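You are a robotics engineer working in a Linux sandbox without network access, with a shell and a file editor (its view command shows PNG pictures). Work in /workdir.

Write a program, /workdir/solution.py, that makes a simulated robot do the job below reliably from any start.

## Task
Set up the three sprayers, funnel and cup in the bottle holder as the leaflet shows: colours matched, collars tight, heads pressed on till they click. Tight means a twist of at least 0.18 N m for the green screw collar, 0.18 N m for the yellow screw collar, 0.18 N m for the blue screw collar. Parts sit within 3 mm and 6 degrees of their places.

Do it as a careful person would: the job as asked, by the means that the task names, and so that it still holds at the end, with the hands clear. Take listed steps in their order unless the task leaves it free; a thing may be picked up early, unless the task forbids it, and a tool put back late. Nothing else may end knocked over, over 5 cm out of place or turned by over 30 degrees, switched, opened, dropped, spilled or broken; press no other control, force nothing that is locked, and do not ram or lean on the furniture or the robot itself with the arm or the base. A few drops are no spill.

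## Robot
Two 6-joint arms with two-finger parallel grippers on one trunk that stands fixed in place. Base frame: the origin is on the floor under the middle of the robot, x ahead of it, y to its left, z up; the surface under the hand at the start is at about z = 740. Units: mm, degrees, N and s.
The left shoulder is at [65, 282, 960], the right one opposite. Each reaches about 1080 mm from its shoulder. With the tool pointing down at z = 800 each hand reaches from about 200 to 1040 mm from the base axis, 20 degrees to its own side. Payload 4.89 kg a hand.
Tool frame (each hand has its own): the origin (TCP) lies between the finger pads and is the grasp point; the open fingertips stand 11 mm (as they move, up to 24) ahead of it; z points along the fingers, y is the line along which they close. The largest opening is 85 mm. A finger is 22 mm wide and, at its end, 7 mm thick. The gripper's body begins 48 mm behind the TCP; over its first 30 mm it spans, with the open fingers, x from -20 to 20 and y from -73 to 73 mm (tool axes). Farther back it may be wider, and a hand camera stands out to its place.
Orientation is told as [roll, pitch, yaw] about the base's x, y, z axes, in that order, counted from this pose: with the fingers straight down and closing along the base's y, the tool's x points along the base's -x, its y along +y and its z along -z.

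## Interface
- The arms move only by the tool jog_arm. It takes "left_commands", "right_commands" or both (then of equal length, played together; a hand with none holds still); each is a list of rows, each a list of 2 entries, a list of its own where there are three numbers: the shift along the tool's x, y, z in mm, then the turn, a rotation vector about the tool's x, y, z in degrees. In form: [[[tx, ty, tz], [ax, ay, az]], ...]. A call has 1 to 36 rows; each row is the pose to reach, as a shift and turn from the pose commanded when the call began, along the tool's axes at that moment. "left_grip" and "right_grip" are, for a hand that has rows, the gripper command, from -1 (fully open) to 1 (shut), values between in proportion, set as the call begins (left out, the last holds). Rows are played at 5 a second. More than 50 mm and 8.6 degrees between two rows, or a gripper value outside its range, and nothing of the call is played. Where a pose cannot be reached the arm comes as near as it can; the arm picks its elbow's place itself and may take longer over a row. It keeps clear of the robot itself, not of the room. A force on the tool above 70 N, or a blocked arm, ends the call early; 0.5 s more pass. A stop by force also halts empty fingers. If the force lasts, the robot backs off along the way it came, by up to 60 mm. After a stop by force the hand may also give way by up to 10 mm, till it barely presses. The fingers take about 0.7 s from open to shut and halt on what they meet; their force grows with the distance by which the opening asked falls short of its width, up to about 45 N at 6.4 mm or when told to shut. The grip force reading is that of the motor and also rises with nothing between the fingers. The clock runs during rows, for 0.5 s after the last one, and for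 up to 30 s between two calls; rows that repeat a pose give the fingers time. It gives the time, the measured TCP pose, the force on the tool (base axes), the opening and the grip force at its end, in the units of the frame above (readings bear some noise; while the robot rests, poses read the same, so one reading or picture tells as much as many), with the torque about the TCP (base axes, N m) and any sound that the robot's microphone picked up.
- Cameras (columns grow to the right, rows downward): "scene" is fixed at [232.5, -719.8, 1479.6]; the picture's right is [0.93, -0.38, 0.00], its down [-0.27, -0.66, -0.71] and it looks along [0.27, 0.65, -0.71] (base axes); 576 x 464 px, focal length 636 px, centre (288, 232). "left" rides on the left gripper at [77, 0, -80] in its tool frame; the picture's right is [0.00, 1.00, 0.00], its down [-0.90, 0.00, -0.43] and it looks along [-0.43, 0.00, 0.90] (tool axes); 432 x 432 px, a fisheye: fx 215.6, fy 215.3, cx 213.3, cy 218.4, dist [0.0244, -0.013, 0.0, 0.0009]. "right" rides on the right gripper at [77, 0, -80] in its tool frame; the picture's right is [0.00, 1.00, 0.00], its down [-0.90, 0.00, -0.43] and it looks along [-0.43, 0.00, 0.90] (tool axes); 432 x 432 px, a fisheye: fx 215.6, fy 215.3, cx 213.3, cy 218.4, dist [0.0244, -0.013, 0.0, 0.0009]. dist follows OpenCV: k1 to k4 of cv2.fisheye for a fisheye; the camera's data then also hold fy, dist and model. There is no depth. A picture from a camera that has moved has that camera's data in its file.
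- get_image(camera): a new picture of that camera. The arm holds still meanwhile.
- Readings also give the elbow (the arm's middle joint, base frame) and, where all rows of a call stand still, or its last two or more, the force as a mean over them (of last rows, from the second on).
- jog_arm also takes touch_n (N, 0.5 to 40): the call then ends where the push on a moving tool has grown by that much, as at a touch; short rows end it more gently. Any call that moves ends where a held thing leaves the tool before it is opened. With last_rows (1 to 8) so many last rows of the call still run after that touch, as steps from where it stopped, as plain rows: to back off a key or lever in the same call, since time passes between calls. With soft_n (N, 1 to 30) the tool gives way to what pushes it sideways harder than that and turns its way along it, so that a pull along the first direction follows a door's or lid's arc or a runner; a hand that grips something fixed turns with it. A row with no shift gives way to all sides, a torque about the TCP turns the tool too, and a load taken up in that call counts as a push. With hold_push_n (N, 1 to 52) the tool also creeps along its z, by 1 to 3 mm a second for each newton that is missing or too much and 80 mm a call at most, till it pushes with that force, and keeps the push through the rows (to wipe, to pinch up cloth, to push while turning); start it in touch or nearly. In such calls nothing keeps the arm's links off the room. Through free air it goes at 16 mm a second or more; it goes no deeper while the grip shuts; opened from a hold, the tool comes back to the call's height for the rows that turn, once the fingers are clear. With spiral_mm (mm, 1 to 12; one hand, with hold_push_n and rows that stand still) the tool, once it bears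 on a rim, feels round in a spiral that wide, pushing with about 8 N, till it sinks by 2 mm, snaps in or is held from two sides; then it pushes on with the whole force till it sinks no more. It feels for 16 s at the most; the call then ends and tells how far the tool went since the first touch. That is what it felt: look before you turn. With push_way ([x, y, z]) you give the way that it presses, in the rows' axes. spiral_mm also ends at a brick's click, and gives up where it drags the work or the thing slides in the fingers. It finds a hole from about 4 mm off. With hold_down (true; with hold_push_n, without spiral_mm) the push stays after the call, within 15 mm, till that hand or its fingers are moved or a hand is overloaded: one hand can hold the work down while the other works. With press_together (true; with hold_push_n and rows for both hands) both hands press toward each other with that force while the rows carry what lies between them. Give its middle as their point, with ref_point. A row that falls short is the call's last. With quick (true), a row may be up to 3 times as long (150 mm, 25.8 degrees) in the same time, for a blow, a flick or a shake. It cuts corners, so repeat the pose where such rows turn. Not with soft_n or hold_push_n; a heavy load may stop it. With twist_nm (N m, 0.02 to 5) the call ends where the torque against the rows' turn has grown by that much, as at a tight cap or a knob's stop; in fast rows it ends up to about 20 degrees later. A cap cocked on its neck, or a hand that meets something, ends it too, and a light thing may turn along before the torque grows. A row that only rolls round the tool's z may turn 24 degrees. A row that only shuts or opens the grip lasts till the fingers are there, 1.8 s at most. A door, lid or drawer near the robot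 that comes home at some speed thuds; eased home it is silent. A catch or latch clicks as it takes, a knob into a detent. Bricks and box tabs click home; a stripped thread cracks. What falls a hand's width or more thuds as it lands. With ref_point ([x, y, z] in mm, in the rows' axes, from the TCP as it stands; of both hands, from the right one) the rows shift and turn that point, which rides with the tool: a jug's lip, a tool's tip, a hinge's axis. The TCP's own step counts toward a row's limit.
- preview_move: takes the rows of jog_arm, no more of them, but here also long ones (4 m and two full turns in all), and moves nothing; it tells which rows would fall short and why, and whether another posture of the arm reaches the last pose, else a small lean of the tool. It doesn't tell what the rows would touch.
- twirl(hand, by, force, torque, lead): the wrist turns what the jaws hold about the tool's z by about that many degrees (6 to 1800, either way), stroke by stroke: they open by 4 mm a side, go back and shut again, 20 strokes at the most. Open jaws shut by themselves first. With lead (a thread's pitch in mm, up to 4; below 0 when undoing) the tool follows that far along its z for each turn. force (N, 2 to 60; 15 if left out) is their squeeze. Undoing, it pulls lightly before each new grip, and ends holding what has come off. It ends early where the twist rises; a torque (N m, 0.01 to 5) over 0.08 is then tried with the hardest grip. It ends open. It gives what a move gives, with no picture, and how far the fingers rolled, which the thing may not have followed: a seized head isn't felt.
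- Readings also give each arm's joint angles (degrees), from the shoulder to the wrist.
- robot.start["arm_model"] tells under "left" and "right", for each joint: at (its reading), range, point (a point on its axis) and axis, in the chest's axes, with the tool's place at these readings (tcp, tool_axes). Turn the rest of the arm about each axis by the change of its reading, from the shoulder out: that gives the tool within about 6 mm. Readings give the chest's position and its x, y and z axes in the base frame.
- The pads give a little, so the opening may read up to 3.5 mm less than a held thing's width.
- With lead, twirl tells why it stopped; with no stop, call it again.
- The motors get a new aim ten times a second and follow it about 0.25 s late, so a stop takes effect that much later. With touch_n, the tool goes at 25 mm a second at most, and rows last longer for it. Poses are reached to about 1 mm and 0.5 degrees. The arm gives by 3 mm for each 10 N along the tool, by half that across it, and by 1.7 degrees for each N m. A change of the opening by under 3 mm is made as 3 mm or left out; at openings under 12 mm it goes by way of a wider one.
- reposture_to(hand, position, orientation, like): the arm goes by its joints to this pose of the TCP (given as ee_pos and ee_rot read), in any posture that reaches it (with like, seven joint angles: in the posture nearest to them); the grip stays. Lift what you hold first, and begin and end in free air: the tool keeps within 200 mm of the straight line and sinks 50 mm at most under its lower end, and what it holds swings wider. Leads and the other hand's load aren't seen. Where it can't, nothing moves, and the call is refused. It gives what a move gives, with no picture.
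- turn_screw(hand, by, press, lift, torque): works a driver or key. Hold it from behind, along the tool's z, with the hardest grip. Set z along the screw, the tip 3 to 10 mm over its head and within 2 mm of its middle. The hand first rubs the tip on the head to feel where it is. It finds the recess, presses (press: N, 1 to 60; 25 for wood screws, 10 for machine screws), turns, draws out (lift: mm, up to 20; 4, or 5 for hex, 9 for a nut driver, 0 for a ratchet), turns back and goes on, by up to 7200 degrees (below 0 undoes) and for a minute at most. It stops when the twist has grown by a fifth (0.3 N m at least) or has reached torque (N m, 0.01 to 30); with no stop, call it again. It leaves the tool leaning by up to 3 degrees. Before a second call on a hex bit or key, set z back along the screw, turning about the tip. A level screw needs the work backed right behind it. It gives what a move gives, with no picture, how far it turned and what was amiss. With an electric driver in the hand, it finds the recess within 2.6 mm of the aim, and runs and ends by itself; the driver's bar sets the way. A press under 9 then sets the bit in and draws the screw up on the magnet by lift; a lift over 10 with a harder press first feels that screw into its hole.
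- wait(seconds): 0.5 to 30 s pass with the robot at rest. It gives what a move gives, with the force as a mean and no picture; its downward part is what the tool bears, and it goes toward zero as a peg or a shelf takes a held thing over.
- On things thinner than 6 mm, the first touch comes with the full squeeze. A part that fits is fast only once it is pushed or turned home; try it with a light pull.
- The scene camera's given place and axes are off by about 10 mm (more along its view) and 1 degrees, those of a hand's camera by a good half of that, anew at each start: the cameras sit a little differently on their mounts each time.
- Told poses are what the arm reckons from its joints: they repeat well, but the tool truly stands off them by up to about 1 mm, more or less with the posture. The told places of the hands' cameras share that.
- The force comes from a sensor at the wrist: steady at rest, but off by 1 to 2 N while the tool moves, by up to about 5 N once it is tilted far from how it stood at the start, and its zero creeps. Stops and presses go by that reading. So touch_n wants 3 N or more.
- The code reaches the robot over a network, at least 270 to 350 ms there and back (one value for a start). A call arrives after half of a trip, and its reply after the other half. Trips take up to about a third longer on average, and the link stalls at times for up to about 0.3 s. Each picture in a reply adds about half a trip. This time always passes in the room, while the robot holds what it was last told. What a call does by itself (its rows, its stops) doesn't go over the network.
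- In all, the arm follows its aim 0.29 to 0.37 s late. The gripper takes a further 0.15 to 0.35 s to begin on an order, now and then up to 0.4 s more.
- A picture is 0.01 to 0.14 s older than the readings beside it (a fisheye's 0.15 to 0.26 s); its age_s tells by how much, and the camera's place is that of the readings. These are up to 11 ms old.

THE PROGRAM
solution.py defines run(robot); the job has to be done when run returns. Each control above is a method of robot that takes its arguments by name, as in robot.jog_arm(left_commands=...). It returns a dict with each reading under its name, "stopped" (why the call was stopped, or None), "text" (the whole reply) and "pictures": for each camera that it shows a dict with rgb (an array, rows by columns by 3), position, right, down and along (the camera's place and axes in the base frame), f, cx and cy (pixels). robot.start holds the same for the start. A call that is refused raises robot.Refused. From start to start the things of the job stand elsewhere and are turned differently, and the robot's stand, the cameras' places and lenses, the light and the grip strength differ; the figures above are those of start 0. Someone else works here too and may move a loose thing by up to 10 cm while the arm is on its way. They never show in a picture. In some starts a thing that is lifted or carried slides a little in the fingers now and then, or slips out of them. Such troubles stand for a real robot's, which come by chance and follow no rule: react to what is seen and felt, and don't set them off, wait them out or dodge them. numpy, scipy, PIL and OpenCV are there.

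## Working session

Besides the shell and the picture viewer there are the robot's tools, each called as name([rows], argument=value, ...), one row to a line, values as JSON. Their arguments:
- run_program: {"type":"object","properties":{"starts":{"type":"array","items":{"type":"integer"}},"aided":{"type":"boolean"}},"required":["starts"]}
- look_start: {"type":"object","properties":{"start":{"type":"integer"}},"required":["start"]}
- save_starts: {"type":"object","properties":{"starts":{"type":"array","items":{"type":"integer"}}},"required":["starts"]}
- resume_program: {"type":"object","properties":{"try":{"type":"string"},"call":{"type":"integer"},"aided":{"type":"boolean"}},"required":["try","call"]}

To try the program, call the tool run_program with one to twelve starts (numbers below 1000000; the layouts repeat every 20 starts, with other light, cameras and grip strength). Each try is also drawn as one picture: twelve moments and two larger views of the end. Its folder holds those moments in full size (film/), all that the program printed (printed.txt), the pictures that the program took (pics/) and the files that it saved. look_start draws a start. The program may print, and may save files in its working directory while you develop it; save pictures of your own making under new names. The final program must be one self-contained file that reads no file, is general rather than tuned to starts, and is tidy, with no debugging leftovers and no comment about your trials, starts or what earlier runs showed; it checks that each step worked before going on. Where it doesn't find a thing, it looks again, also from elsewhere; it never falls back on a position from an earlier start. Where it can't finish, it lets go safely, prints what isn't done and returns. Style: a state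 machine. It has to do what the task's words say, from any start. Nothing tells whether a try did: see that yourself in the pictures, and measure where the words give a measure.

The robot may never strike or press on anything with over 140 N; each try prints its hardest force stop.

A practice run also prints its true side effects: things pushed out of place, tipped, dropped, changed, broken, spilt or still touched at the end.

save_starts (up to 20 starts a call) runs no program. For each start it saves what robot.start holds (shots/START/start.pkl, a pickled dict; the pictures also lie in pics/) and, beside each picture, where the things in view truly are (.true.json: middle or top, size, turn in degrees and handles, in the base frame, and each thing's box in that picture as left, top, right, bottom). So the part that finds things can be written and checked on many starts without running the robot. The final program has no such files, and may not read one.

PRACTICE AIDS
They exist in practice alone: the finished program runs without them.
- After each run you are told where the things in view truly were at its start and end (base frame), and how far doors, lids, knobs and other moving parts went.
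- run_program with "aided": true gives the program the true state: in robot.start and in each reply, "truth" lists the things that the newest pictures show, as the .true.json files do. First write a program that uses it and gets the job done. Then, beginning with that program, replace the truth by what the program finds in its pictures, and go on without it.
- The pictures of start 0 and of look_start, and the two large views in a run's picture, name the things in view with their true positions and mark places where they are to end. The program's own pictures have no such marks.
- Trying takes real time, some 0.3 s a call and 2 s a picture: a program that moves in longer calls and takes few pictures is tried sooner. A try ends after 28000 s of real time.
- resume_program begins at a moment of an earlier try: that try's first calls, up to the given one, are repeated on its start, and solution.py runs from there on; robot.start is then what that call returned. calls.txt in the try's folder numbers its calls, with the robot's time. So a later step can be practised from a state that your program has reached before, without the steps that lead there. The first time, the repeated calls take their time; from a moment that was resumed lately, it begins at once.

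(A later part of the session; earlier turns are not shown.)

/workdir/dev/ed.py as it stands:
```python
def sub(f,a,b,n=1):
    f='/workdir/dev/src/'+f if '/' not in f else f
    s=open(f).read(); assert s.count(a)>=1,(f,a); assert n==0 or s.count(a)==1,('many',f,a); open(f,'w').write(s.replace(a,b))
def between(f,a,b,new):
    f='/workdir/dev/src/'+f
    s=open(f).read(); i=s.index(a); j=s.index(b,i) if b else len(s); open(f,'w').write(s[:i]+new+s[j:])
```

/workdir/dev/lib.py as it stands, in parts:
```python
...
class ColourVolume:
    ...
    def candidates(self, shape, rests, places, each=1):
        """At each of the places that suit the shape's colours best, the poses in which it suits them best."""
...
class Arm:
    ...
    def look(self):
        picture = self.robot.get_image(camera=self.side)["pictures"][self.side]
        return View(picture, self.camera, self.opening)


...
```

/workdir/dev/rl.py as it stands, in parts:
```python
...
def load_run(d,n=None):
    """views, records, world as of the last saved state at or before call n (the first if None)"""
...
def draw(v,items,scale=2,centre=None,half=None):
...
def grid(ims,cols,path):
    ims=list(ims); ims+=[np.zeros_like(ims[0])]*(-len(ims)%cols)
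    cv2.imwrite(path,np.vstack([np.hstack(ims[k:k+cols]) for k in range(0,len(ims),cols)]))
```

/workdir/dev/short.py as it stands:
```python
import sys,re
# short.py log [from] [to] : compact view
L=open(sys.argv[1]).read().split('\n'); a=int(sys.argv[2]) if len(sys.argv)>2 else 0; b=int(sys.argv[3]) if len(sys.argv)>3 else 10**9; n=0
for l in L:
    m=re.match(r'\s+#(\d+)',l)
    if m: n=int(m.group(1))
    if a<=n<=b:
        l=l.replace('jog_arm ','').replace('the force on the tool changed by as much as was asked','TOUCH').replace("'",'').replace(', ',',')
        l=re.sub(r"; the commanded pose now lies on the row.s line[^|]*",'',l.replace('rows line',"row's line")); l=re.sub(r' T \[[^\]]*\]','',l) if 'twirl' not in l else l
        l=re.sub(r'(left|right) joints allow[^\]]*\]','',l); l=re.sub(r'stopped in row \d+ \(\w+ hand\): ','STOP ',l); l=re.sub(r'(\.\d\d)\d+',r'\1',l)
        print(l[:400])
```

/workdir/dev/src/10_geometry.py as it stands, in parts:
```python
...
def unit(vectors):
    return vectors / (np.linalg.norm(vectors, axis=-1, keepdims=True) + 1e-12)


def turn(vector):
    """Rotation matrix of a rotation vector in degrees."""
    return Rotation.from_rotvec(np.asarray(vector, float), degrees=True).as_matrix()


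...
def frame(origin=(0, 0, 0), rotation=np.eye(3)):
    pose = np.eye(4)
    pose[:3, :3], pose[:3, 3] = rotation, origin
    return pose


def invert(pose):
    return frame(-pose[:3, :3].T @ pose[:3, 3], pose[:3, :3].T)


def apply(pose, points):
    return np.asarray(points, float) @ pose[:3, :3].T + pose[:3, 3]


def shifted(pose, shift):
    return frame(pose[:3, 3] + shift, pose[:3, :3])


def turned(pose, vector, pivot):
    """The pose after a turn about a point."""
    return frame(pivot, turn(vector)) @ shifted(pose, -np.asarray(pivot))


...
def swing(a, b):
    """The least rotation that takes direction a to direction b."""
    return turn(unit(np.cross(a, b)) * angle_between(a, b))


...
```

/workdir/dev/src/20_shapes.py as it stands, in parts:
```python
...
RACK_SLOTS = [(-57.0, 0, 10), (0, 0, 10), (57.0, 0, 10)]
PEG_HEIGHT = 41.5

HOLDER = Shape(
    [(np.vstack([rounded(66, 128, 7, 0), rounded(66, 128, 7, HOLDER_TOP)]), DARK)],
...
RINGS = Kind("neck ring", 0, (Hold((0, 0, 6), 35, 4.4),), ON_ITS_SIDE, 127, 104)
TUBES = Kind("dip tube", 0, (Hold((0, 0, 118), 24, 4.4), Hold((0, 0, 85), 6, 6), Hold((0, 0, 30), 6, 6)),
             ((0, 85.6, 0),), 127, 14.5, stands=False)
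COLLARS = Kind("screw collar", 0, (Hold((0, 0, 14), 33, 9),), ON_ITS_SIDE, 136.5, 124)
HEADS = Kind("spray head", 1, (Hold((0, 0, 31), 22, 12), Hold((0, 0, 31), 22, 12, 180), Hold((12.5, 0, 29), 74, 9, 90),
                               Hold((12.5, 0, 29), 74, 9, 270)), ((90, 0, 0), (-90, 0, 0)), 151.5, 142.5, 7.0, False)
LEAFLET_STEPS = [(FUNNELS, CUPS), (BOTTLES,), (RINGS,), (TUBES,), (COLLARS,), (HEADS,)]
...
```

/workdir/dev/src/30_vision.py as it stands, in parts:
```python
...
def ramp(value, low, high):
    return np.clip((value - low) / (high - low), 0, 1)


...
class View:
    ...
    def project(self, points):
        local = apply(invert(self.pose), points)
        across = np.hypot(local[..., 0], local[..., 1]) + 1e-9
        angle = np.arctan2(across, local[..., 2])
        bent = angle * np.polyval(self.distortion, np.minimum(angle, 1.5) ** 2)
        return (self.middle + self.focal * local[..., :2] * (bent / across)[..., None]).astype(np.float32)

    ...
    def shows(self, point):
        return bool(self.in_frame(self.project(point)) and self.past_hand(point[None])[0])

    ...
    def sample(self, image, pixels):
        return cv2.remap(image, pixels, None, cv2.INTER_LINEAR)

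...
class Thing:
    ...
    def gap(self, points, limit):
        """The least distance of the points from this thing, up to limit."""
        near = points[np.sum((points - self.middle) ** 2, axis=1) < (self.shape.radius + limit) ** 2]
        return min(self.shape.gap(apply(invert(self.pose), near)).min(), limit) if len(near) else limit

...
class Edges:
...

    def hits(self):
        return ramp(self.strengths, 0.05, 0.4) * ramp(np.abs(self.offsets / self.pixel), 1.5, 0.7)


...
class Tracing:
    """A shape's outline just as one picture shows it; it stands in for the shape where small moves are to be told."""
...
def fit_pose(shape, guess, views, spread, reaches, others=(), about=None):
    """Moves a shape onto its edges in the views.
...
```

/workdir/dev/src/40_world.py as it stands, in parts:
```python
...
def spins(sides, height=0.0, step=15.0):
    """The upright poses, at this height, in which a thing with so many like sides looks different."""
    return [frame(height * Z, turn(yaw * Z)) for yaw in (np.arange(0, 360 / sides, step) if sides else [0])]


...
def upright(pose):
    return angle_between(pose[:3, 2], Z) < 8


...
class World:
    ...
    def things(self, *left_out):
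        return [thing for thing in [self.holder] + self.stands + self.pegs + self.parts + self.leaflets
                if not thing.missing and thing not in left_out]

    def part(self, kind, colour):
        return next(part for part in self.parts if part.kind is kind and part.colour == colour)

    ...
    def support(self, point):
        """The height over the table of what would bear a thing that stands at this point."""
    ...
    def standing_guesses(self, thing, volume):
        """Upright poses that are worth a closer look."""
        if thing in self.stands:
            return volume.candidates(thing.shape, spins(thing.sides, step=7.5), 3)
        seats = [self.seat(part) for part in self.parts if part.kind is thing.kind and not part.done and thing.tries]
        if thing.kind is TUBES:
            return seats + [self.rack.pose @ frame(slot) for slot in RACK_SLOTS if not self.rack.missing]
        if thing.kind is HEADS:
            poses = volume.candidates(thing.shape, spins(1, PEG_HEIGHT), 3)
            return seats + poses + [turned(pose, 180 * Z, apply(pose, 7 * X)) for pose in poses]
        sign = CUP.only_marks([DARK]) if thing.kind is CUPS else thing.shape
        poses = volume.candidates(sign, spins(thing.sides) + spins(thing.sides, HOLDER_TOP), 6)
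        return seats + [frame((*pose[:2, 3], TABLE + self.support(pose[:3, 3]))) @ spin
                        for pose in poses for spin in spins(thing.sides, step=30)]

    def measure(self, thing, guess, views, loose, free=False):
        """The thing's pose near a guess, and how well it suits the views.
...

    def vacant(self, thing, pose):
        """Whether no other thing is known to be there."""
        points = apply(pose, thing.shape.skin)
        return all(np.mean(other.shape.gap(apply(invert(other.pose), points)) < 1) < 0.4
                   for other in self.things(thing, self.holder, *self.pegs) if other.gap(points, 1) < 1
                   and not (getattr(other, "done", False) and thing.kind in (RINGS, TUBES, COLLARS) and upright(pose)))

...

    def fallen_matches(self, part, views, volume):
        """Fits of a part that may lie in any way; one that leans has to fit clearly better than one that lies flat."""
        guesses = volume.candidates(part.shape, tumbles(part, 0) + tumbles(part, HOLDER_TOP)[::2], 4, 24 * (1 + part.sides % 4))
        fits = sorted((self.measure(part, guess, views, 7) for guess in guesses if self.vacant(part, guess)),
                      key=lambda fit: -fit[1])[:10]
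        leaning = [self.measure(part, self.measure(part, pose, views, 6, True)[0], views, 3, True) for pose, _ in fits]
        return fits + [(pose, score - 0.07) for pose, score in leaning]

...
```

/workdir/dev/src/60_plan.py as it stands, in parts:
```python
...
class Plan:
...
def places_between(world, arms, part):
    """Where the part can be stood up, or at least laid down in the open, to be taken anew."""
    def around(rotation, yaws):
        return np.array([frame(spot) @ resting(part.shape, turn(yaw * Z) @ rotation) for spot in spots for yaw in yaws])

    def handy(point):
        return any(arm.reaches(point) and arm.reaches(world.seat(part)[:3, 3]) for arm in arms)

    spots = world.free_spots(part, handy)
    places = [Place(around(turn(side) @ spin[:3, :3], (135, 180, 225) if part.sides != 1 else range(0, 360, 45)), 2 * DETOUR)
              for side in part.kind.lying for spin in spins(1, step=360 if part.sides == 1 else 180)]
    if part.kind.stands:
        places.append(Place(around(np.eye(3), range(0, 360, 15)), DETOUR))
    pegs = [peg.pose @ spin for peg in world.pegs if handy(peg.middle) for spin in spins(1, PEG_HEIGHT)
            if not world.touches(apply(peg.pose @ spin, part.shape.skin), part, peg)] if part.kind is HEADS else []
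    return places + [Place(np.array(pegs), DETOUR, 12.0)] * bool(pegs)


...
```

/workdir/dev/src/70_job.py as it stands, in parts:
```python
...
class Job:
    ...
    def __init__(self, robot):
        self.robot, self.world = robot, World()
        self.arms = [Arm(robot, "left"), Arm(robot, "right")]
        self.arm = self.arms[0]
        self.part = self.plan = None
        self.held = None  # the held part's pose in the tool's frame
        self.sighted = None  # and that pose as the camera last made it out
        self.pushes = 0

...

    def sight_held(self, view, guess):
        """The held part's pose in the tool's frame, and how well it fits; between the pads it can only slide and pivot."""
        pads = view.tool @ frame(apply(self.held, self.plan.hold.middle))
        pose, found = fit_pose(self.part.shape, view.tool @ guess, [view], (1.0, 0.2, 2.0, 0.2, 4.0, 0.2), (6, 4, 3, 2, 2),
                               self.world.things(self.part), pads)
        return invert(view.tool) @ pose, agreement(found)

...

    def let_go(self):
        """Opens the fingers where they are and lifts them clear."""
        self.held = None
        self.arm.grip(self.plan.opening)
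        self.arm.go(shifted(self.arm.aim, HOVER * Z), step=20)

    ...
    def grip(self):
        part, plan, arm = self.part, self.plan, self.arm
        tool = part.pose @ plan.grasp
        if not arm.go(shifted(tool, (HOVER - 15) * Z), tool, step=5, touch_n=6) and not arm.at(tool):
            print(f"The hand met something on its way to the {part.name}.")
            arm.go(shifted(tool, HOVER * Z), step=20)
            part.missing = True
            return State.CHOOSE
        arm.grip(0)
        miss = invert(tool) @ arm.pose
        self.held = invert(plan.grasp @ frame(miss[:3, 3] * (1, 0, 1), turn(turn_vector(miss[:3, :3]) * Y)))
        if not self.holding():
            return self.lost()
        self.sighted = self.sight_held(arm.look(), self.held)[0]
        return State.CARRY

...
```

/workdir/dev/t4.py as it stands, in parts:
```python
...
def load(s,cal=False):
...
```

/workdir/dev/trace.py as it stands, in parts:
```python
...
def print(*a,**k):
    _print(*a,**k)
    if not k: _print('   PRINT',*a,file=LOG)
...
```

```bash
cd /workdir && python dev/short.py runs/013_start1/log.txt 198 275 | cut -c1-250 | grep -v 'picture' | grep -v '^CHOOSE'
```

```text
   #198 right 16 {} t 528.1 [681.3,1.4,918.2] [-0.1,-0.4,30.1] F [-0.1,-0.2,0.0] op 32.5 
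ALIGN yellow screw collar cpu 67
   believed yellow screw collar [680.8   1.9 907.8] tilt 0  truth [681.0,1.0,908.0] [890.0,925.0] yaw -160.0 tilt 1
INSERT yellow screw collar cpu 68
   #200 right 10 {touch_n: 6} t 532.3 [680.6,1.8,891.5] [-0.1,0.1,30.1] F [-0.7,0.0,1.8] op 32.5 STOP TOUCH
RELEASE yellow screw collar cpu 68
   #201 right 2 {right_grip: -0.12} t 534.2 [679.7,1.5,891.5] [-0.1,0.1,30.1] F [-0.3,0.4,-0.4] op 48.4 
   #202 right 4 {} t 536.0 [679.8,1.4,956.5] [-0.1,0.0,30.1] F [0.1,0.0,-0.4] op 48.4 
CHECK yellow screw collar cpu 68
   believed yellow screw collar [679.8   0.6 881.6] tilt 0  truth [680.0,0.0,880.0] [863.0,898.0] yaw -160.0 tilt 0
TIGHTEN yellow screw collar cpu 68
   #204 right 4 {right_grip: -0.12} t 538.5 [679.4,0.4,926.9] [-0.1,0.1,30.1] F [0.1,-0.2,0.3] op 48.4 
   #205 right 7 {touch_n: 6} t 541.0 [679.6,0.3,892.9] [0.4,0.1,30.1] F [0.1,-0.5,0.2] op 48.4 
   #206 twirl right 0 {by: 1400,force: 15,torque: 0.25,lead: 3.0} t 606.0 [679.8,-0.2,888.2] [0.8,0.0,45.6] F [0.2,0.6,0.1] T [-0.1,0.03,0.0] op 48.7 fingers rolled: 749.0 | strokes: 7 | stopped: the twist at the wrist rose to the torque asked for
   #207 right 2 {right_grip: -0.12} t 607.5 [679.8,-0.2,888.2] [0.8,0.0,45.6] F [0.2,0.1,0.1] op 48.7 
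   #208 right 4 {} t 609.3 [679.2,-0.5,952.6] [0.8,0.0,45.6] F [-0.1,0.3,0.1] op 48.7 
   believed yellow screw collar [679.5   0.4 874.6] tilt 0  truth [680.0,0.0,874.0] [857.0,892.0] yaw 165.0 tilt 0
   plan green screw collar 0.06 left pick [479.8   6.7 768.6] hold 0 leans [0,0] place 0.0 [680.3  90.1 864. ] tilt 0
APPROACH green screw collar cpu 68
   #210 right 24 {} t 616.0 [451.2,-450.5,1099.5] [0.1,0.2,0.2] F [-0.1,0.5,-0.2] op 48.7 
   #211 left 25 {left_grip: -0.12} t 622.4 [479.9,6.6,833.4] [-0.2,0.1,-30.0] F [-0.4,0.1,1.2] op 48.1 
   believed green screw collar [479.8   6.4 757.8] tilt 0  truth [480.0,7.0,757.0] [740.0,775.0] yaw 122.0 tilt 0
GRIP green screw collar cpu 68
   #213 left 13 {touch_n: 6} t 626.7 [479.5,6.6,768.2] [0.3,-0.1,-30.0] F [-0.3,0.3,1.2] op 48.1 
   #214 left 2 {left_grip: 1.0} t 628.7 [479.5,6.7,768.2] [0.3,-0.1,-30.0] F [-0.3,0.1,1.3] op 32.8 
   believed green screw collar [479.8   6.4 757.8] tilt 0  truth [480.0,7.0,758.0] [740.0,775.0] yaw 122.0 tilt 0
CARRY green screw collar cpu 68
   #216 left 3 {} t 631.0 [479.7,6.6,797.9] [0.3,-0.1,-30.0] F [0.0,0.6,0.5] op 32.8 
   #217 left 14 {} t 633.8 [598.4,56.0,899.5] [0.1,0.2,-20.4] F [0.0,0.0,0.4] op 0.0 heard: thud | STOP the held thing left the tool; the commanded pose is now the measured one
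   PRINT The green screw collar is not in the fingers.
   #218 left 2 {left_grip: -0.12} t 635.9 [598.5,56.0,899.5] [0.1,0.1,-20.4] F [0.1,0.0,0.6] op 48.1 
   #219 left 4 {} t 637.7 [598.0,56.1,964.3] [0.1,0.1,-20.4] F [-0.2,-0.1,0.6] op 48.1 
SEARCH green screw collar cpu 68
   #220 left 21 {} t 643.1 [626.6,103.3,938.8] [-0.2,-14.8,-120.0] F [0.1,0.2,-0.2] op 48.1 
   #222 left 16 {} t 647.9 [559.9,95.3,938.8] [-0.3,-15.1,-44.8] F [-0.4,-0.5,0.9] op 48.1 
   #224 left 20 {} t 653.6 [559.8,16.3,939.3] [0.0,-15.2,45.0] F [-1.0,-0.2,1.2] op 48.1 
   #226 left 15 {} t 658.3 [626.3,8.1,938.8] [-0.1,-15.0,119.8] F [-0.6,-0.3,0.6] op 48.1 
   #228 left 23 {} t 673.0 [581.1,72.2,938.8] [-0.2,7.8,-0.7] F [0.4,-0.1,0.5] op 48.1 
   #229 left 23 {} t 678.7 [536.5,135.9,939.0] [0.0,-15.0,-119.9] F [1.1,0.1,0.1] op 48.1 
   #231 left 16 {} t 683.6 [469.5,127.1,938.5] [0.3,-15.2,-45.3] F [-0.2,0.0,0.6] op 48.1 
   #233 left 20 {} t 689.2 [469.2,50.0,939.3] [0.2,-15.1,45.1] F [-0.4,0.3,1.0] op 48.1 
   #235 left 15 {} t 693.9 [536.6,40.4,938.8] [0.1,-15.0,119.9] F [-0.3,0.0,1.1] op 48.1 
   believed green screw collar [508.8  88.7 755.2] tilt 135  truth [509.0,89.0,756.0] [727.0,785.0] yaw -104.0 tilt 134
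   plan green screw collar 9.56 left pick [506.3  88.  771.3] hold 0 leans [21,24] place 8.0 [507.6  80.  756.6] tilt 135
APPROACH green screw collar cpu 86
   #237 left 21 {left_grip: -0.12} t 708.8 [506.9,87.7,836.1] [-0.3,-20.9,15.5] F [-1.1,0.1,1.2] op 48.1 
   believed green screw collar [510.   89.2 755.2] tilt 135  truth [509.0,89.0,756.0] [727.0,785.0] yaw -104.0 tilt 134
GRIP green screw collar cpu 86
   #239 left 13 {touch_n: 6} t 713.0 [507.6,88.2,771.5] [-0.3,-20.9,16.0] F [-1.4,0.0,1.8] op 48.1 
   #240 left 2 {left_grip: 1.0} t 715.1 [507.6,88.2,771.4] [-0.3,-20.9,16.0] F [-0.9,-0.3,1.8] op 32.8 
   believed green screw collar [510.   89.2 755.2] tilt 135  truth [509.0,89.0,756.0] [727.0,785.0] yaw -104.0 tilt 134
CARRY green screw collar cpu 86
   #242 left 3 {} t 717.4 [506.8,89.1,801.0] [0.1,-20.8,16.3] F [-1.4,-0.2,0.5] op 32.8 
   #243 left 10 {} t 720.5 [500.0,79.7,784.5] [0.1,24.1,0.0] F [1.4,0.0,0.2] op 32.8 
ALIGN green screw collar cpu 86
   believed green screw collar [490.8  79.8 771.4] tilt 90  truth [490.0,80.0,773.0] [749.0,796.0] yaw -88.0 tilt 89
INSERT green screw collar cpu 87
   #245 left 6 {touch_n: 6} t 723.7 [500.1,80.1,768.0] [0.1,24.0,0.0] F [1.3,0.5,1.3] op 32.8 STOP TOUCH
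RELEASE green screw collar cpu 87
   #246 left 2 {left_grip: -0.12} t 725.6 [500.1,80.1,768.0] [0.1,24.0,0.0] F [1.1,0.2,0.4] op 47.6 
   #247 left 4 {} t 727.4 [499.9,79.8,833.4] [0.1,23.9,0.0] F [1.1,0.9,-0.1] op 47.6 
CHECK green screw collar cpu 87
   believed green screw collar [490.7  77.4 756.6] tilt 90 MISSING truth [490.0,77.0,757.0] [734.0,779.0] yaw -89.0 tilt 90
SEARCH green screw collar cpu 87
   #249 left 25 {} t 734.2 [518.3,125.6,939.2] [0.2,-15.3,-120.0] F [1.0,0.0,0.2] op 47.6 
   #251 left 16 {} t 739.0 [451.5,116.6,938.0] [-0.2,-15.0,-45.1] F [0.2,0.2,0.3] op 47.6 
   #253 left 20 {} t 744.7 [451.2,39.0,938.6] [0.0,-15.0,45.2] F [-1.4,0.3,1.0] op 47.6 
   #255 left 15 {} t 749.3 [519.0,29.5,939.3] [-0.1,-15.2,120.1] F [0.4,0.8,1.0] op 47.6 
   believed green screw collar [490.3  77.2 756.8] tilt 90  truth [490.0,77.0,757.0] [734.0,779.0] yaw -89.0 tilt 90
   plan green screw collar 3.83 left pick [478.3  76.9 770.9] hold 0 leans [48,42] place 0.0 [680.3  90.1 864. ] tilt 90
APPROACH green screw collar cpu 96
   #257 left 18 {left_grip: -0.12} t 763.4 [504.8,45.0,929.8] [6.5,-13.2,17.1] F [-1.0,-0.5,1.3] op 47.6 
   #258 left 18 {left_grip: -0.12} t 768.1 [490.8,62.0,919.1] [31.7,4.0,-86.3] F [-1.7,-0.7,1.5] op 47.6 
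   #259 left 18 {left_grip: -0.12} t 772.7 [478.0,77.2,836.1] [0.0,47.8,-178.7] F [-2.2,-0.5,1.5] op 47.6 
   believed green screw collar [490.4  77.5 756.8] tilt 90  truth [490.0,77.0,757.0] [734.0,779.0] yaw -89.0 tilt 90
GRIP green screw collar cpu 96
   #261 left 15 {touch_n: 6} t 777.4 [479.0,77.5,770.6] [0.0,48.1,-178.4] F [-2.6,-0.4,1.6] op 47.6 
   #262 left 2 {left_grip: 1.0} t 779.4 [479.0,77.5,770.6] [0.0,48.1,-178.4] F [-2.9,-0.6,1.6] op 32.8 
   believed green screw collar [490.4  77.5 756.8] tilt 90  truth [490.0,78.0,757.0] [735.0,780.0] yaw -89.0 tilt 90
CARRY green screw collar cpu 96
   #264 left 3 {} t 781.7 [479.2,77.3,800.3] [0.0,48.1,-178.4] F [-2.4,0.0,0.7] op 32.8 
   #265 left 16 {} t 786.2 [569.6,86.9,899.1] [44.2,2.1,-104.8] F [-2.0,-0.3,0.9] op 32.8 
   #266 left 15 {} t 790.4 [668.7,97.5,919.2] [-0.2,-41.7,-29.8] F [-0.9,-0.1,0.9] op 32.8 
ALIGN green screw collar cpu 96
   believed green screw collar [680.7  91.  908.4] tilt 0  truth [680.0,91.0,908.0] [890.0,925.0] yaw 88.0 tilt 1
INSERT green screw collar cpu 97
   #268 left 10 {touch_n: 6} t 794.6 [668.1,96.4,891.7] [-0.2,-42.0,-29.8] F [-1.9,-0.3,2.2] op 32.8 STOP TOUCH
RELEASE green screw collar cpu 97
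   #269 left 2 {left_grip: -0.12} t 796.4 [668.0,96.4,891.7] [-0.2,-42.0,-29.8] F [-1.4,-0.2,0.8] op 48.1 
   #270 left 4 {} t 798.3 [667.9,96.4,956.1] [-0.2,-42.0,-29.8] F [-1.5,-0.1,0.4] op 48.1 
CHECK green screw collar cpu 97
   believed green screw collar [679.2  90.5 881.6] tilt 0  truth [680.0,91.0,880.0] [863.0,898.0] yaw 88.0 tilt 0
TIGHTEN green screw collar cpu 97
   #272 left 10 {left_grip: -0.12} t 802.1 [678.8,90.2,928.2] [0.3,0.2,-14.8] F [-0.3,0.0,1.1] op 48.1 
   #273 left 8 {touch_n: 6} t 804.8 [679.3,90.3,892.3] [0.0,0.0,-15.2] F [-0.2,-0.1,0.8] op 48.1 
   #274 twirl left 0 {by: 1400,force: 15,torque: 0.25,lead: 3.0} t 869.5 [679.8,89.9,887.4] [0.4,0.2,18.7] F [-0.3,-0.3,0.6] T [0.03,-0.04,0.0] op 48.4 fingers rolled: 740.0 | strokes: 7 | stopped: the twist at the wrist rose to the torque asked for
   #275 left 2 {left_grip: -0.12} t 871.0 [679.8,89.9,887.3] [0.4,0.2,18.7] F [-0.2,0.0,0.3] op 48.4 
```

```bash
cd /workdir && python dev/short.py runs/013_start9/log.txt 263 272 | cut -c1-250 | grep -v 'picture'; echo; python dev/short.py runs/013_start5/log.txt 268 296 | cut -c1-250 | grep -v picture; grep -h twirl runs/013*/log.txt | cut -c1-400
```

```text
   believed yellow spray head [ 673.4 -110.8  914.5] tilt 0  truth [674.0,-107.0,913.0] [881.0,944.0] yaw -90.0 tilt 6
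INSERT yellow spray head cpu 79
   #264 right 9 {touch_n: 6} t 871.2 [679.4,-99.9,931.6] [0.1,-3.7,90.1] F [-0.7,-0.9,-0.4] op 22.1 STOP TOUCH
   #265 right 5 {hold_push_n: 9,spiral_mm: 5} t 889.0 [684.3,-102.9,929.2] [0.0,-3.7,90.1] F [-1.7,-1.6,8.5] op 22.1 the right tool went since the first touch: [4.2,-2.8,-0.6]
PRESS yellow spray head cpu 79
   #267 right 12 {touch_n: 20} t 893.2 [684.3,-102.5,925.6] [0.2,-3.5,90.1] F [-1.2,-1.0,2.6] op 22.1 heard: snap | STOP TOUCH
   believed yellow spray head [ 683.6 -116.   902.2] tilt 0  truth [685.0,-112.0,897.0] [865.0,928.0] yaw -90.0 tilt 5
RELEASE yellow spray head cpu 80
   #268 right 2 {right_grip: 0.13} t 895.1 [684.5,-102.6,924.5] [0.0,-4.0,90.1] F [-0.1,-0.5,0.6] op 36.7 
   #269 right 4 {} t 897.0 [684.3,-102.4,989.6] [-0.1,-4.0,90.1] F [0.0,-0.2,0.3] op 36.7 
CHECK yellow spray head cpu 80
   believed yellow spray head [ 678.2 -112.9  896.4] tilt 0  truth [679.0,-111.0,897.0] [866.0,928.0] yaw -90.0 tilt 5
CHOOSE yellow spray head cpu 80
   plan blue spray head 0.06 right pick [ 603.2 -306.2  824.8] hold 1 leans [0,0] place 0.0 [ 679.5 -190.3  882.5] tilt 0
APPROACH blue spray head cpu 80
   #271 right 13 {right_grip: 0.13} t 901.6 [603.1,-306.3,889.5] [-0.1,0.0,84.1] F [-0.5,-0.2,0.3] op 36.7 
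GRIP blue spray head cpu 81

   #269 left 12 {touch_n: 20} t 847.6 [779.5,98.8,925.7] [0.3,-0.6,-89.8] F [-0.5,-1.5,1.9] op 22.1 heard: snap | STOP TOUCH
   believed yellow spray head [779.6  86.9 902.3] tilt 1  truth [780.0,88.0,896.0] [866.0,926.0] yaw -90.0 tilt 3
RELEASE yellow spray head cpu 79
   #270 left 2 {left_grip: 0.13} t 849.3 [778.8,98.3,924.7] [-0.1,-0.2,-89.8] F [-0.9,-0.5,-0.2] op 36.8 
   #271 left 4 {} t 851.1 [778.8,98.4,989.8] [-0.1,-0.2,-89.8] F [-0.6,-0.7,0.3] op 36.8 
CHECK yellow spray head cpu 79
   believed yellow spray head [779.   87.9 896.4] tilt 0  truth [780.0,90.0,897.0] [867.0,926.0] yaw -90.0 tilt 2
CHOOSE yellow spray head cpu 79
   plan green spray head 3.31 left pick [ 857.2 -145.2  826.9] hold 0 leans [36,36] place 0.0 [779.5 189.  882.5] tilt 0
APPROACH green spray head cpu 79
   #273 left 15 {left_grip: 0.13} t 856.1 [856.0,-145.2,890.8] [-0.3,-35.9,-87.9] F [-0.3,1.3,2.4] op 36.8 
   believed green spray head [ 856.3 -166.7  795.9] tilt 0  truth [857.0,-165.0,796.0] [766.0,826.0] yaw -88.0 tilt 3
GRIP green spray head cpu 79
   #275 left 13 {touch_n: 6} t 860.2 [855.8,-143.8,826.8] [-0.3,-35.9,-88.4] F [-1.6,1.9,2.1] op 36.8 
   #276 left 2 {left_grip: 1.0} t 862.0 [855.8,-143.7,827.3] [0.2,-36.3,-88.6] F [-0.6,1.5,2.9] op 22.1 
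   believed green spray head [ 856.3 -166.7  795.9] tilt 0  truth [857.0,-165.0,796.0] [766.0,826.0] yaw -89.0 tilt 3
CARRY green spray head cpu 79
   #278 left 3 {} t 864.0 [855.9,-143.7,856.7] [0.2,-36.2,-88.7] F [-0.3,1.3,2.1] op 22.1 
   #279 left 21 {} t 869.5 [780.8,199.1,951.9] [0.0,-35.9,-90.1] F [-0.3,2.2,2.0] op 22.1 
ALIGN green spray head cpu 79
   believed green spray head [780.5 176.1 920.4] tilt 0  truth [781.0,178.0,920.0] [890.0,950.0] yaw -90.0 tilt 3
INSERT green spray head cpu 80
   #281 left 9 {touch_n: 6} t 873.4 [780.3,200.0,933.3] [-0.2,-36.6,-90.1] F [0.5,1.6,1.0] op 22.1 STOP TOUCH
PRESS green spray head cpu 80
   #283 left 13 {touch_n: 20} t 877.8 [780.4,200.4,927.4] [0.2,-37.1,-90.3] F [0.2,1.0,4.8] op 22.1 heard: snap | STOP TOUCH
   believed green spray head [780.  176.6 902.8] tilt 1  truth [780.0,179.0,896.0] [867.0,926.0] yaw -90.0 tilt 2
RELEASE green spray head cpu 81
   #284 left 2 {left_grip: 0.13} t 879.5 [780.3,200.2,926.2] [0.2,-36.5,-90.3] F [-0.4,0.8,2.2] op 36.8 
   #285 left 4 {} t 881.3 [779.8,199.3,991.1] [0.2,-36.4,-90.3] F [-0.1,1.2,1.3] op 36.8 
CHECK green spray head cpu 81
   believed green spray head [779.8 178.  896.4] tilt 0  truth [780.0,180.0,897.0] [868.0,925.0] yaw -90.0 tilt 1
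CHOOSE green spray head cpu 81
INSPECT  cpu 81
   #287 left 9 {} t 884.6 [777.7,146.4,998.6] [-0.2,-14.7,-119.9] F [-0.2,0.7,-0.1] op 36.8 
   #289 left 16 {} t 889.3 [710.3,138.1,998.5] [0.0,-14.7,-44.8] F [-0.5,1.1,0.8] op 36.8 
   #291 left 19 {} t 894.6 [710.7,59.9,998.6] [-0.1,-14.8,44.9] F [-0.9,0.2,0.1] op 36.8 
   #293 left 15 {} t 899.0 [777.3,51.1,999.4] [-0.2,-15.1,120.2] F [-0.9,-1.3,-0.3] op 36.8 
LEAVE  cpu 83
   PRINT The sprayer set is complete.
   #295 left 15 {} t 905.0 [613.4,250.7,1049.1] [6.8,-2.9,51.9] F [0.2,0.1,-0.5] op 36.8 
   #296 left 15 {} t 909.0 [450.4,450.1,1101.1] [-0.1,0.0,-0.1] F [0.6,-1.1,-0.6] op 36.8 

   #206 twirl right 0 {'by': 1400, 'force': 15, 'torque': 0.25, 'lead': 3.0} t 606.0 [679.8, -0.2, 888.2] [0.8, 0.0, 45.6] F [0.2, 0.6, 0.1] T [-0.1, 0.03, 0.0] op 48.7 fingers rolled: 749.0 | strokes: 7 | stopped: the twist at the wrist rose to the torque asked for
   #274 twirl left 0 {'by': 1400, 'force': 15, 'torque': 0.25, 'lead': 3.0} t 869.5 [679.8, 89.9, 887.4] [0.4, 0.2, 18.7] F [-0.3, -0.3, 0.6] T [0.03, -0.04, 0.0] op 48.4 fingers rolled: 740.0 | strokes: 7 | stopped: the twist at the wrist rose to the torque asked for
   #295 twirl right 0 {'by': 1400, 'force': 15, 'torque': 0.25, 'lead': 3.0} t 998.0 [680.2, -89.9, 887.1] [0.7, -0.3, 53.0] F [-0.2, 0.0, 0.6] T [-0.02, -0.03, -0.01] op 48.7 fingers rolled: 739.0 | strokes: 7 | stopped: the twist at the wrist rose to the torque asked for
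   #206 twirl right 0 {'by': 1400, 'force': 15, 'torque': 0.25, 'lead': 3.0} t 592.3 [680.5, -89.1, 887.7] [0.0, 0.6, 46.3] F [0.0, 0.7, -0.9] T [-0.09, -0.01, 0.0] op 49.1 fingers rolled: 742.0 | strokes: 7 | stopped: the twist at the wrist rose to the torque asked for
   #226 twirl left 0 {'by': 1400, 'force': 15, 'torque': 0.25, 'lead': 3.0} t 700.5 [680.5, 90.3, 887.5] [-0.1, 0.9, 16.4] F [-0.2, 1.0, 0.6] T [-0.14, -0.05, 0.04] op 49.1 fingers rolled: 742.0 | strokes: 7 | stopped: the twist at the wrist rose to the torque asked for
   #245 twirl right 0 {'by': 1400, 'force': 15, 'torque': 0.25, 'lead': 3.0} t 804.6 [680.5, 0.7, 887.6] [0.0, 0.0, 4.1] F [-0.2, 0.5, -0.5] T [-0.03, -0.03, 0.0] op 48.4 fingers rolled: 726.0 | strokes: 7 | stopped: the twist at the wrist rose to the torque asked for
   #198 twirl left 0 {'by': 1400, 'force': 15, 'torque': 0.25, 'lead': 3.0} t 554.4 [780.7, 100.0, 889.1] [0.1, -0.6, 11.7] F [-1.1, 0.7, 0.0] T [-0.1, -0.12, -0.01] op 49.2 fingers rolled: 742.0 | strokes: 7 | stopped: the twist at the wrist rose to the torque asked for
   #217 twirl right 0 {'by': 1400, 'force': 15, 'torque': 0.25, 'lead': 3.0} t 659.2 [780.2, 9.3, 887.9] [-0.1, 0.4, 40.1] F [-0.2, 0.3, -0.3] T [-0.03, 0.0, 0.02] op 49.2 fingers rolled: 738.0 | strokes: 7 | stopped: the twist at the wrist rose to the torque asked for
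   #238 twirl left 0 {'by': 1400, 'force': 15, 'torque': 0.25, 'lead': 3.0} t 769.6 [780.0, 189.7, 887.3] [-0.4, 0.7, 14.1] F [-1.2, -0.3, -0.7] T [0.06, -0.15, -0.01] op 49.2 fingers rolled: 732.0 | strokes: 7 | stopped: the twist at the wrist rose to the torque asked for
   #212 twirl left 0 {'by': 1400, 'force': 15, 'torque': 0.25, 'lead': 3.0} t 600.3 [780.2, 140.4, 887.2] [-0.3, 0.5, 20.1] F [-0.7, -0.6, -0.4] T [0.08, -0.09, -0.03] op 48.4 fingers rolled: 738.0 | strokes: 7 | stopped: the twist at the wrist rose to the torque asked for
   #230 twirl left 0 {'by': 1400, 'force': 15, 'torque': 0.25, 'lead': 3.0} t 698.6 [780.2, -39.9, 888.0] [-0.3, 0.6, 2.4] F [-0.6, -1.2, -0.4] T [0.19, -0.05, -0.02] op 48.9 fingers rolled: 728.0 | strokes: 7 | stopped: the twist at the wrist rose to the torque asked for
   #250 twirl right 0 {'by': 1400, 'force': 15, 'torque': 0.25, 'lead': 3.0} t 804.8 [779.4, 50.3, 887.8] [-0.8, -0.1, -1.9] F [0.4, 0.1, -1.3] T [-0.02, 0.06, 0.0] op 49.6 fingers rolled: 728.0 | strokes: 7 | stopped: the twist at the wrist rose to the torque asked for
   #208 twirl right 0 {'by': 1400, 'force': 15, 'torque': 0.25, 'lead': 3.0} t 600.9 [680.1, -10.7, 887.4] [0.4, 0.8, 4.4] F [-0.4, -0.5, 0.4] T [0.1, -0.05, 0.01] op 48.5 fingers rolled: 726.0 | strokes: 7 | stopped: the twist at the wrist rose to the torque asked for
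   #226 twirl right 0 {'by': 1400, 'force': 15, 'torque': 0.25, 'lead': 3.0} t 699.8 [680.3, -190.1, 888.7] [0.3, 0.6, 36.3] F [-0.3, -0.5, 0.9] T [0.07, -0.02, 0.0] op 49.2 fingers rolled: 752.0 | strokes: 7 | stopped: the twist at the wrist rose to the torque asked for
   #244 twirl right 0 {'by': 1400, 'force': 15, 'torque': 0.25, 'lead': 3.0} t 800.6 [679.9, -100.4, 887.2] [-0.1, 0.0, 51.3] F [-0.6, -0.2, 0.3] T [0.02, -0.08, -0.01] op 48.5 fingers rolled: 741.0 | strokes: 7 | stopped: the twist at the wrist rose to the torque asked for
```

```bash
cd /workdir && ls runs/003_start0 runs/003_start0/pics runs/002_start0 runs/002_start0/pics | head -120; cat start0/pics/000_scene.json | head -40
```

```text
runs/002_start0:
calls.txt
film
film.png
leaf0.pkl
leaf0.png
leaf1.pkl
leaf1.png
leaf2.pkl
leaf2.png
leaf3.pkl
leaf3.png
leaf4.pkl
leaf4.png
leaf5.pkl
leaf5.png
leaf6.pkl
leaf6.png
pics
printed.txt
sc.pkl
sc.png
solution.py

runs/002_start0/pics:
000_left.json
000_left.png
000_right.json
000_right.png
000_scene.json
000_scene.png
003_right.json
003_right.png
006_right.json
006_right.png
008_right.json
008_right.png
010_right.json
010_right.png
013_right.json
013_right.png
015_right.json
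015_right.png
017_right.json
017_right.png
020_scene.json
020_scene.png

runs/003_start0:
c0.pkl
c0.png
c1.pkl
c1.png
c2.pkl
c2.png
calls.txt
f0.pkl
f0.png
f1.pkl
f1.png
f2.pkl
f2.png
film
film.png
h0.pkl
h0.png
h1.pkl
h1.png
h2.pkl
h2.png
l0.pkl
l0.png
l1.pkl
l1.png
l2.pkl
l2.png
l3.pkl
l3.png
l4.pkl
l4.png
l5.pkl
l5.png
l6.pkl
l6.png
l7.pkl
l7.png
l8.pkl
l8.png
p2.pkl
p2.png
p3.pkl
p3.png
p4.pkl
p4.png
p5.pkl
p5.png
p6.pkl
p6.png
p7.pkl
p7.png
p8.pkl
p8.png
p9.pkl
p9.png
pics
printed.txt
s0.pkl
s0.png
s1.pkl
s1.png
solution.py

runs/003_start0/pics:
000_left.json
000_left.png
000_right.json
000_right.png
000_scene.json
000_scene.png
006_right.json
{"position": [232.5, -719.8, 1479.6], "right": [0.9262, -0.3771, 0.0], "down": [-0.267, -0.6558, -0.7061], "along": [0.2663, 0.654, -0.7081], "f": 636.2, "cx": 288.0, "cy": 232.0, "age_s": 0.104}
```

```bash
cd /workdir && python - <<'EOF'
import cv2,numpy as np
ims=[cv2.imread(f'runs/003_start0/p{k}.png') for k in (3,4,7,8,9,6)]
print([i.shape for i in ims])
ims=[cv2.resize(i,(500,500),interpolation=cv2.INTER_AREA if i.shape[0]>500 else cv2.INTER_CUBIC) for i in ims]
cv2.imwrite('v/a.png',np.vstack([np.hstack(ims[:3]),np.hstack(ims[3:])]))
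EOF
```

```text
[(432, 432, 3), (432, 432, 3), (432, 432, 3), (432, 432, 3), (432, 432, 3), (432, 432, 3)]
```

View /workdir/v/a.png

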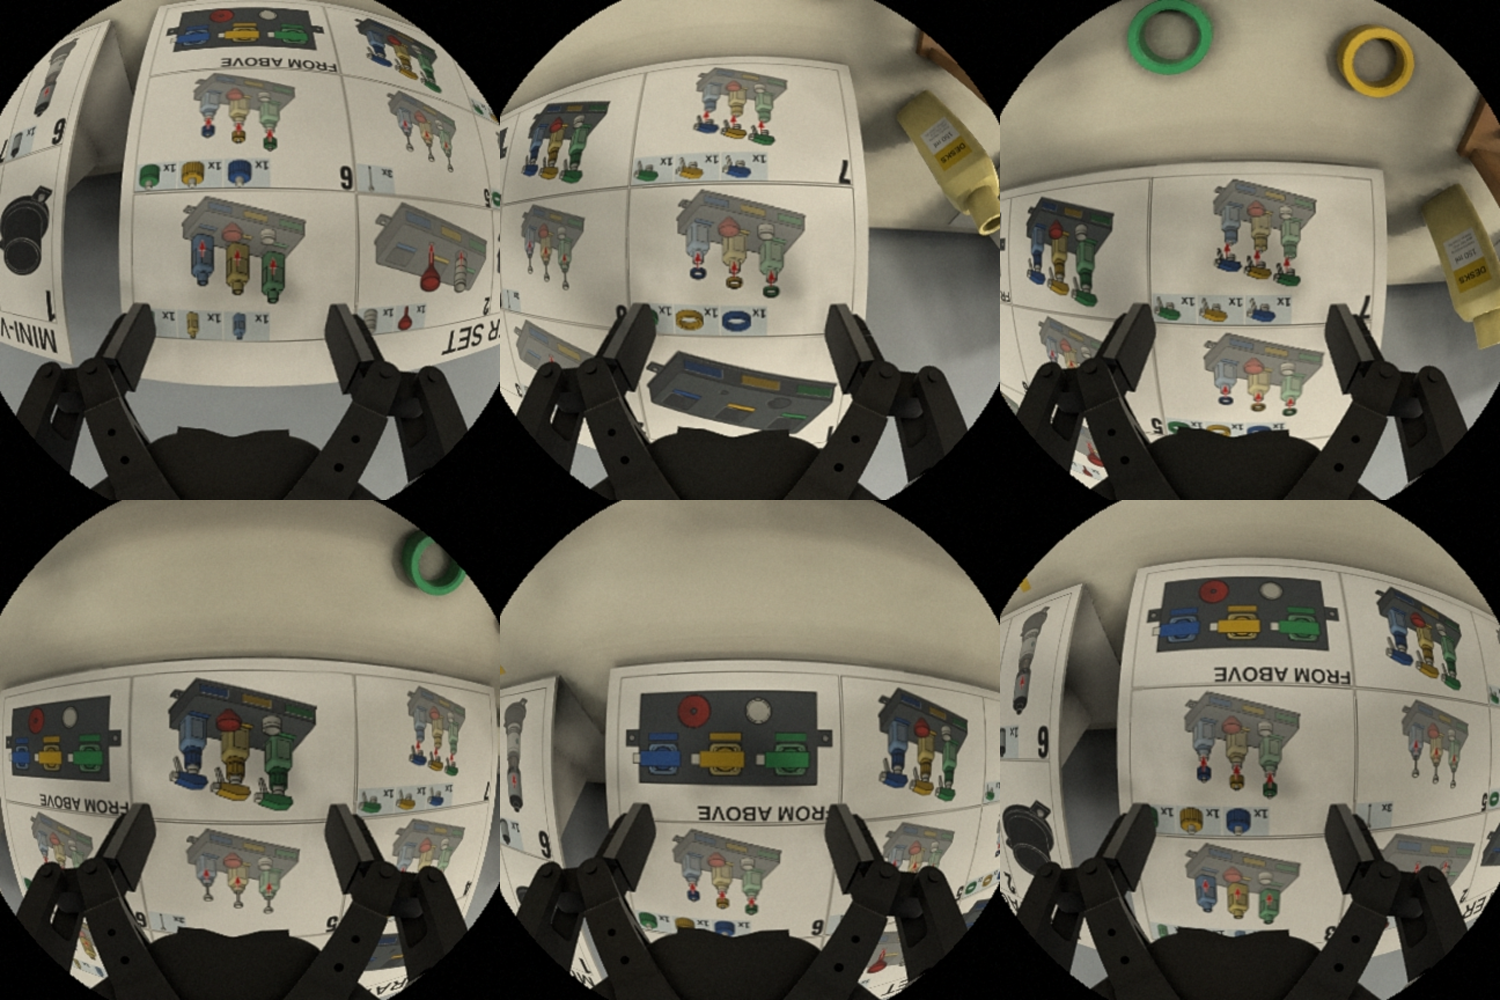

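```bash
cd /workdir && cat > dev/a3.py <<'EOF'
from rl import *
import cv2
ims=[]
for run in ('013_start6','013_start9'):
    V,R,W=load_run('runs/'+run)
    for v in V[-4:]: ims.append(draw(v,[],2,apply(W.holder.pose,(30,0,80)),90))
L=[cv2.rotate(cv2.imread(f'runs/003_start0/p{k}.png'),cv2.ROTATE_180) for k in (3,8)]
ims+=[cv2.resize(L[0][165:265,175:275],(360,360),interpolation=cv2.INTER_CUBIC),cv2.resize(L[1][155:285,150:280],(360,360),interpolation=cv2.INTER_CUBIC)]
grid(ims,4,'v/a.png')
EOF
python dev/a3.py
```

```text
(no output)
```

View /workdir/v/a.png

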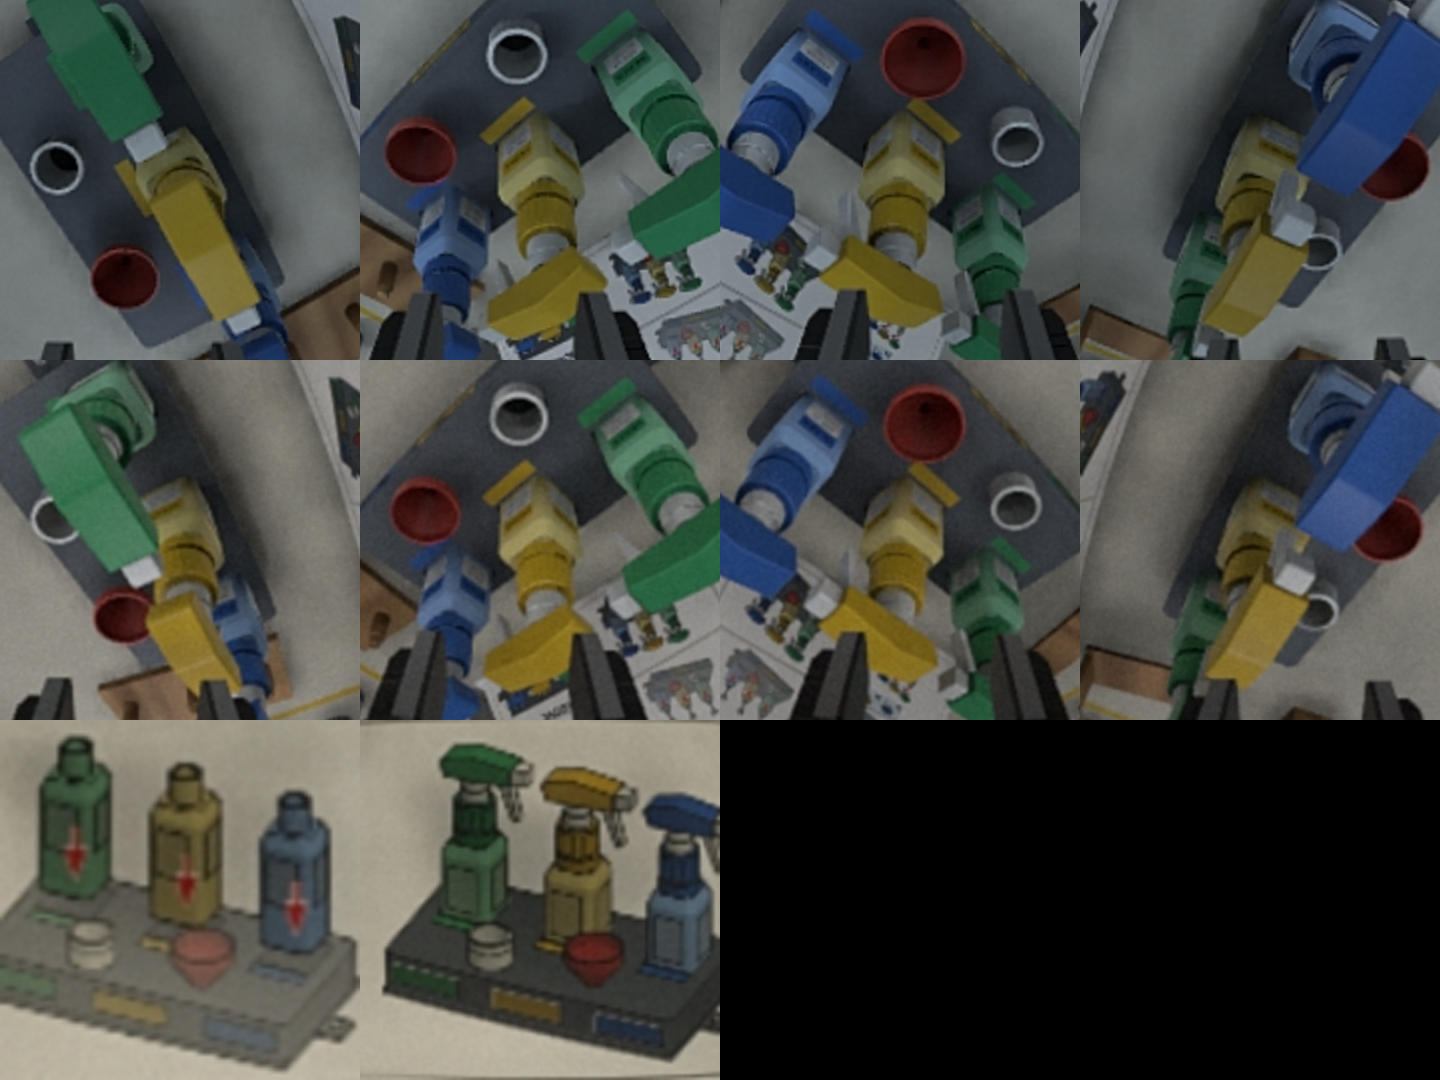

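```bash
cd /workdir/dev && python - <<'EOF'
from ed import *
# heads rest nose down on their pegs
sub('20_shapes.py','PEG_HEIGHT = 41.5\n','PEG_HEIGHT = 41.5\nON_PEG = frame(PEG_HEIGHT * Z, turn(3 * Y))  # a loose head hangs its nose a little\n')
sub('20_shapes.py','151.5, 142.5, 7.0, False','151.5, 142.5, 8.3, False')
sub('40_world.py','volume.candidates(thing.shape, spins(1, PEG_HEIGHT), 3)','volume.candidates(thing.shape, [spin @ ON_PEG for spin in spins(1)], 3)')
sub('60_plan.py','''    pegs = [peg.pose @ spin for peg in world.pegs if handy(peg.middle) for spin in spins(1, PEG_HEIGHT)
''','''    pegs = [peg.pose @ spin for peg in world.pegs if handy(peg.middle) for spin in spins(1, PEG_HEIGHT)
''')
# overlap
between('40_world.py','    def vacant(','    def fallen_matches','''    def vacant(self, thing, pose, leeway=2.5):
        """Whether the thing can be there without reaching deeper than leeway into a known one."""
        points = apply(pose, thing.shape.core)
        nested = upright(pose) and getattr(thing, "kind", None) in (RINGS, TUBES, COLLARS)
        return all(np.mean(other.shape.gap(apply(invert(other.pose), points)) < -leeway) < 0.05
                   for other in self.things(thing, self.holder, *self.pegs)
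                   if other.gap(points, 1) < 1 and not (nested and getattr(other, "done", False)))

    def standing_matches(self, thing, views, volume):
        return [self.measure(thing, guess, views, 7) for guess in self.standing_guesses(thing, volume)
                if self.vacant(thing, guess, 6)]

''')
sub('40_world.py','for guess in guesses if self.vacant(part, guess)),','for guess in guesses if self.vacant(part, guess, 6)),')
sub('30_vision.py','''    def hits(self):''','''    def support(self):
        """About how many of the points lie right on an edge."""
        return np.sum(ramp(self.strengths, 0.05, 0.3) * np.exp(-0.5 * (self.offsets / self.pixel / 0.6) ** 2))

    def hits(self):''')
between('70_job.py','    def sight_held(','    def let_go','''    def fit_held(self, outline, view, guess, spread):
        """The held part's pose in the tool's frame, and how many edge points bear it out.

        Between the pads the part can only slide, mostly downwards, and pivot; spread tells how far (mm, degrees).
        """
        pads = view.tool @ frame(apply(self.held, self.plan.hold.middle), swing(Z, unit(view.tool[2, :3] * (1, 0, 1))))
        spreads = np.maximum(np.array([0.25, 0, 1, 0, 1.5, 0]) * spread, 0.2)
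        pose, (edges,) = fit_pose(outline, view.tool @ guess, [view], spreads, (4, 3, 2, 2), about=pads)
        return invert(view.tool) @ pose, edges.support()

    def trace_held(self, view):
        self.sighted = self.fit_held(self.part.shape, view, self.held, 1)[0]
        self.tracing = Tracing(view, self.part.shape, view.tool @ self.sighted)

    def follow_slide(self, view):
        """Finds out whether the part has slid in the fingers since it was last seen, and allows for that."""
        middle, down = apply(self.sighted, self.plan.hold.middle), -view.tool[2, :3] * (1, 0, 1)
        still = self.fit_held(self.tracing, view, self.sighted, 0)[1]
        pose, moved = max((self.fit_held(self.tracing, view, shifted(turned(self.sighted, angle * Y, middle), slide * down), 2)
                           for slide in (0, 4, 8, 12) for angle in (0, -6, 6, -12, 12, -20, 20)), key=lambda fit: fit[1])
        slid = moved - still > max(15, 0.12 * len(self.tracing.points))
        if slid:
            print(f"The {self.part.name} has slid in the fingers.")
            self.held, self.sighted = pose @ invert(self.sighted) @ self.held, pose
        self.part.pose = view.tool @ self.held
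        return slid

''')
sub('70_job.py','''        self.sighted = None  # and that pose as the camera last made it out
''','''        self.sighted = self.tracing = None  # that pose and the part's outline, as the camera made them out
''')
sub('70_job.py','        self.sighted = self.sight_held(arm.look(), self.held)[0]\n','        self.trace_held(arm.look())\n')
EOF
cd ..; bash dev/build.sh trace; cat > dev/a4.py <<'EOF'
from t4 import *
from rl import grid
ims=[]
for s in range(20,40):
    cams,SV,CV,H=load(s,True); W=pickle.load(open(f'dev/cache/world{s}.pkl','rb')); L=W.leaflets[0].pose
    u,w=np.meshgrid(np.arange(-60,-215,-0.62),np.arange(100,0,-0.62))
    P=apply(L,np.stack([w*0.5,u,w*0.866],-1)); c=P[80,125]
    v=min([v for v in SV+CV if all(v.shows(q) for q in (P[20,20],P[20,-20],P[-20,20],P[-20,-20],c))],key=lambda v:np.linalg.norm(v.eye-c))
    ims.append(v.sample(v.rgb,v.project(P))[...,::-1])
grid(ims,5,'v/a.png')
EOF
python dev/a4.py
```

```text
(no output)
```

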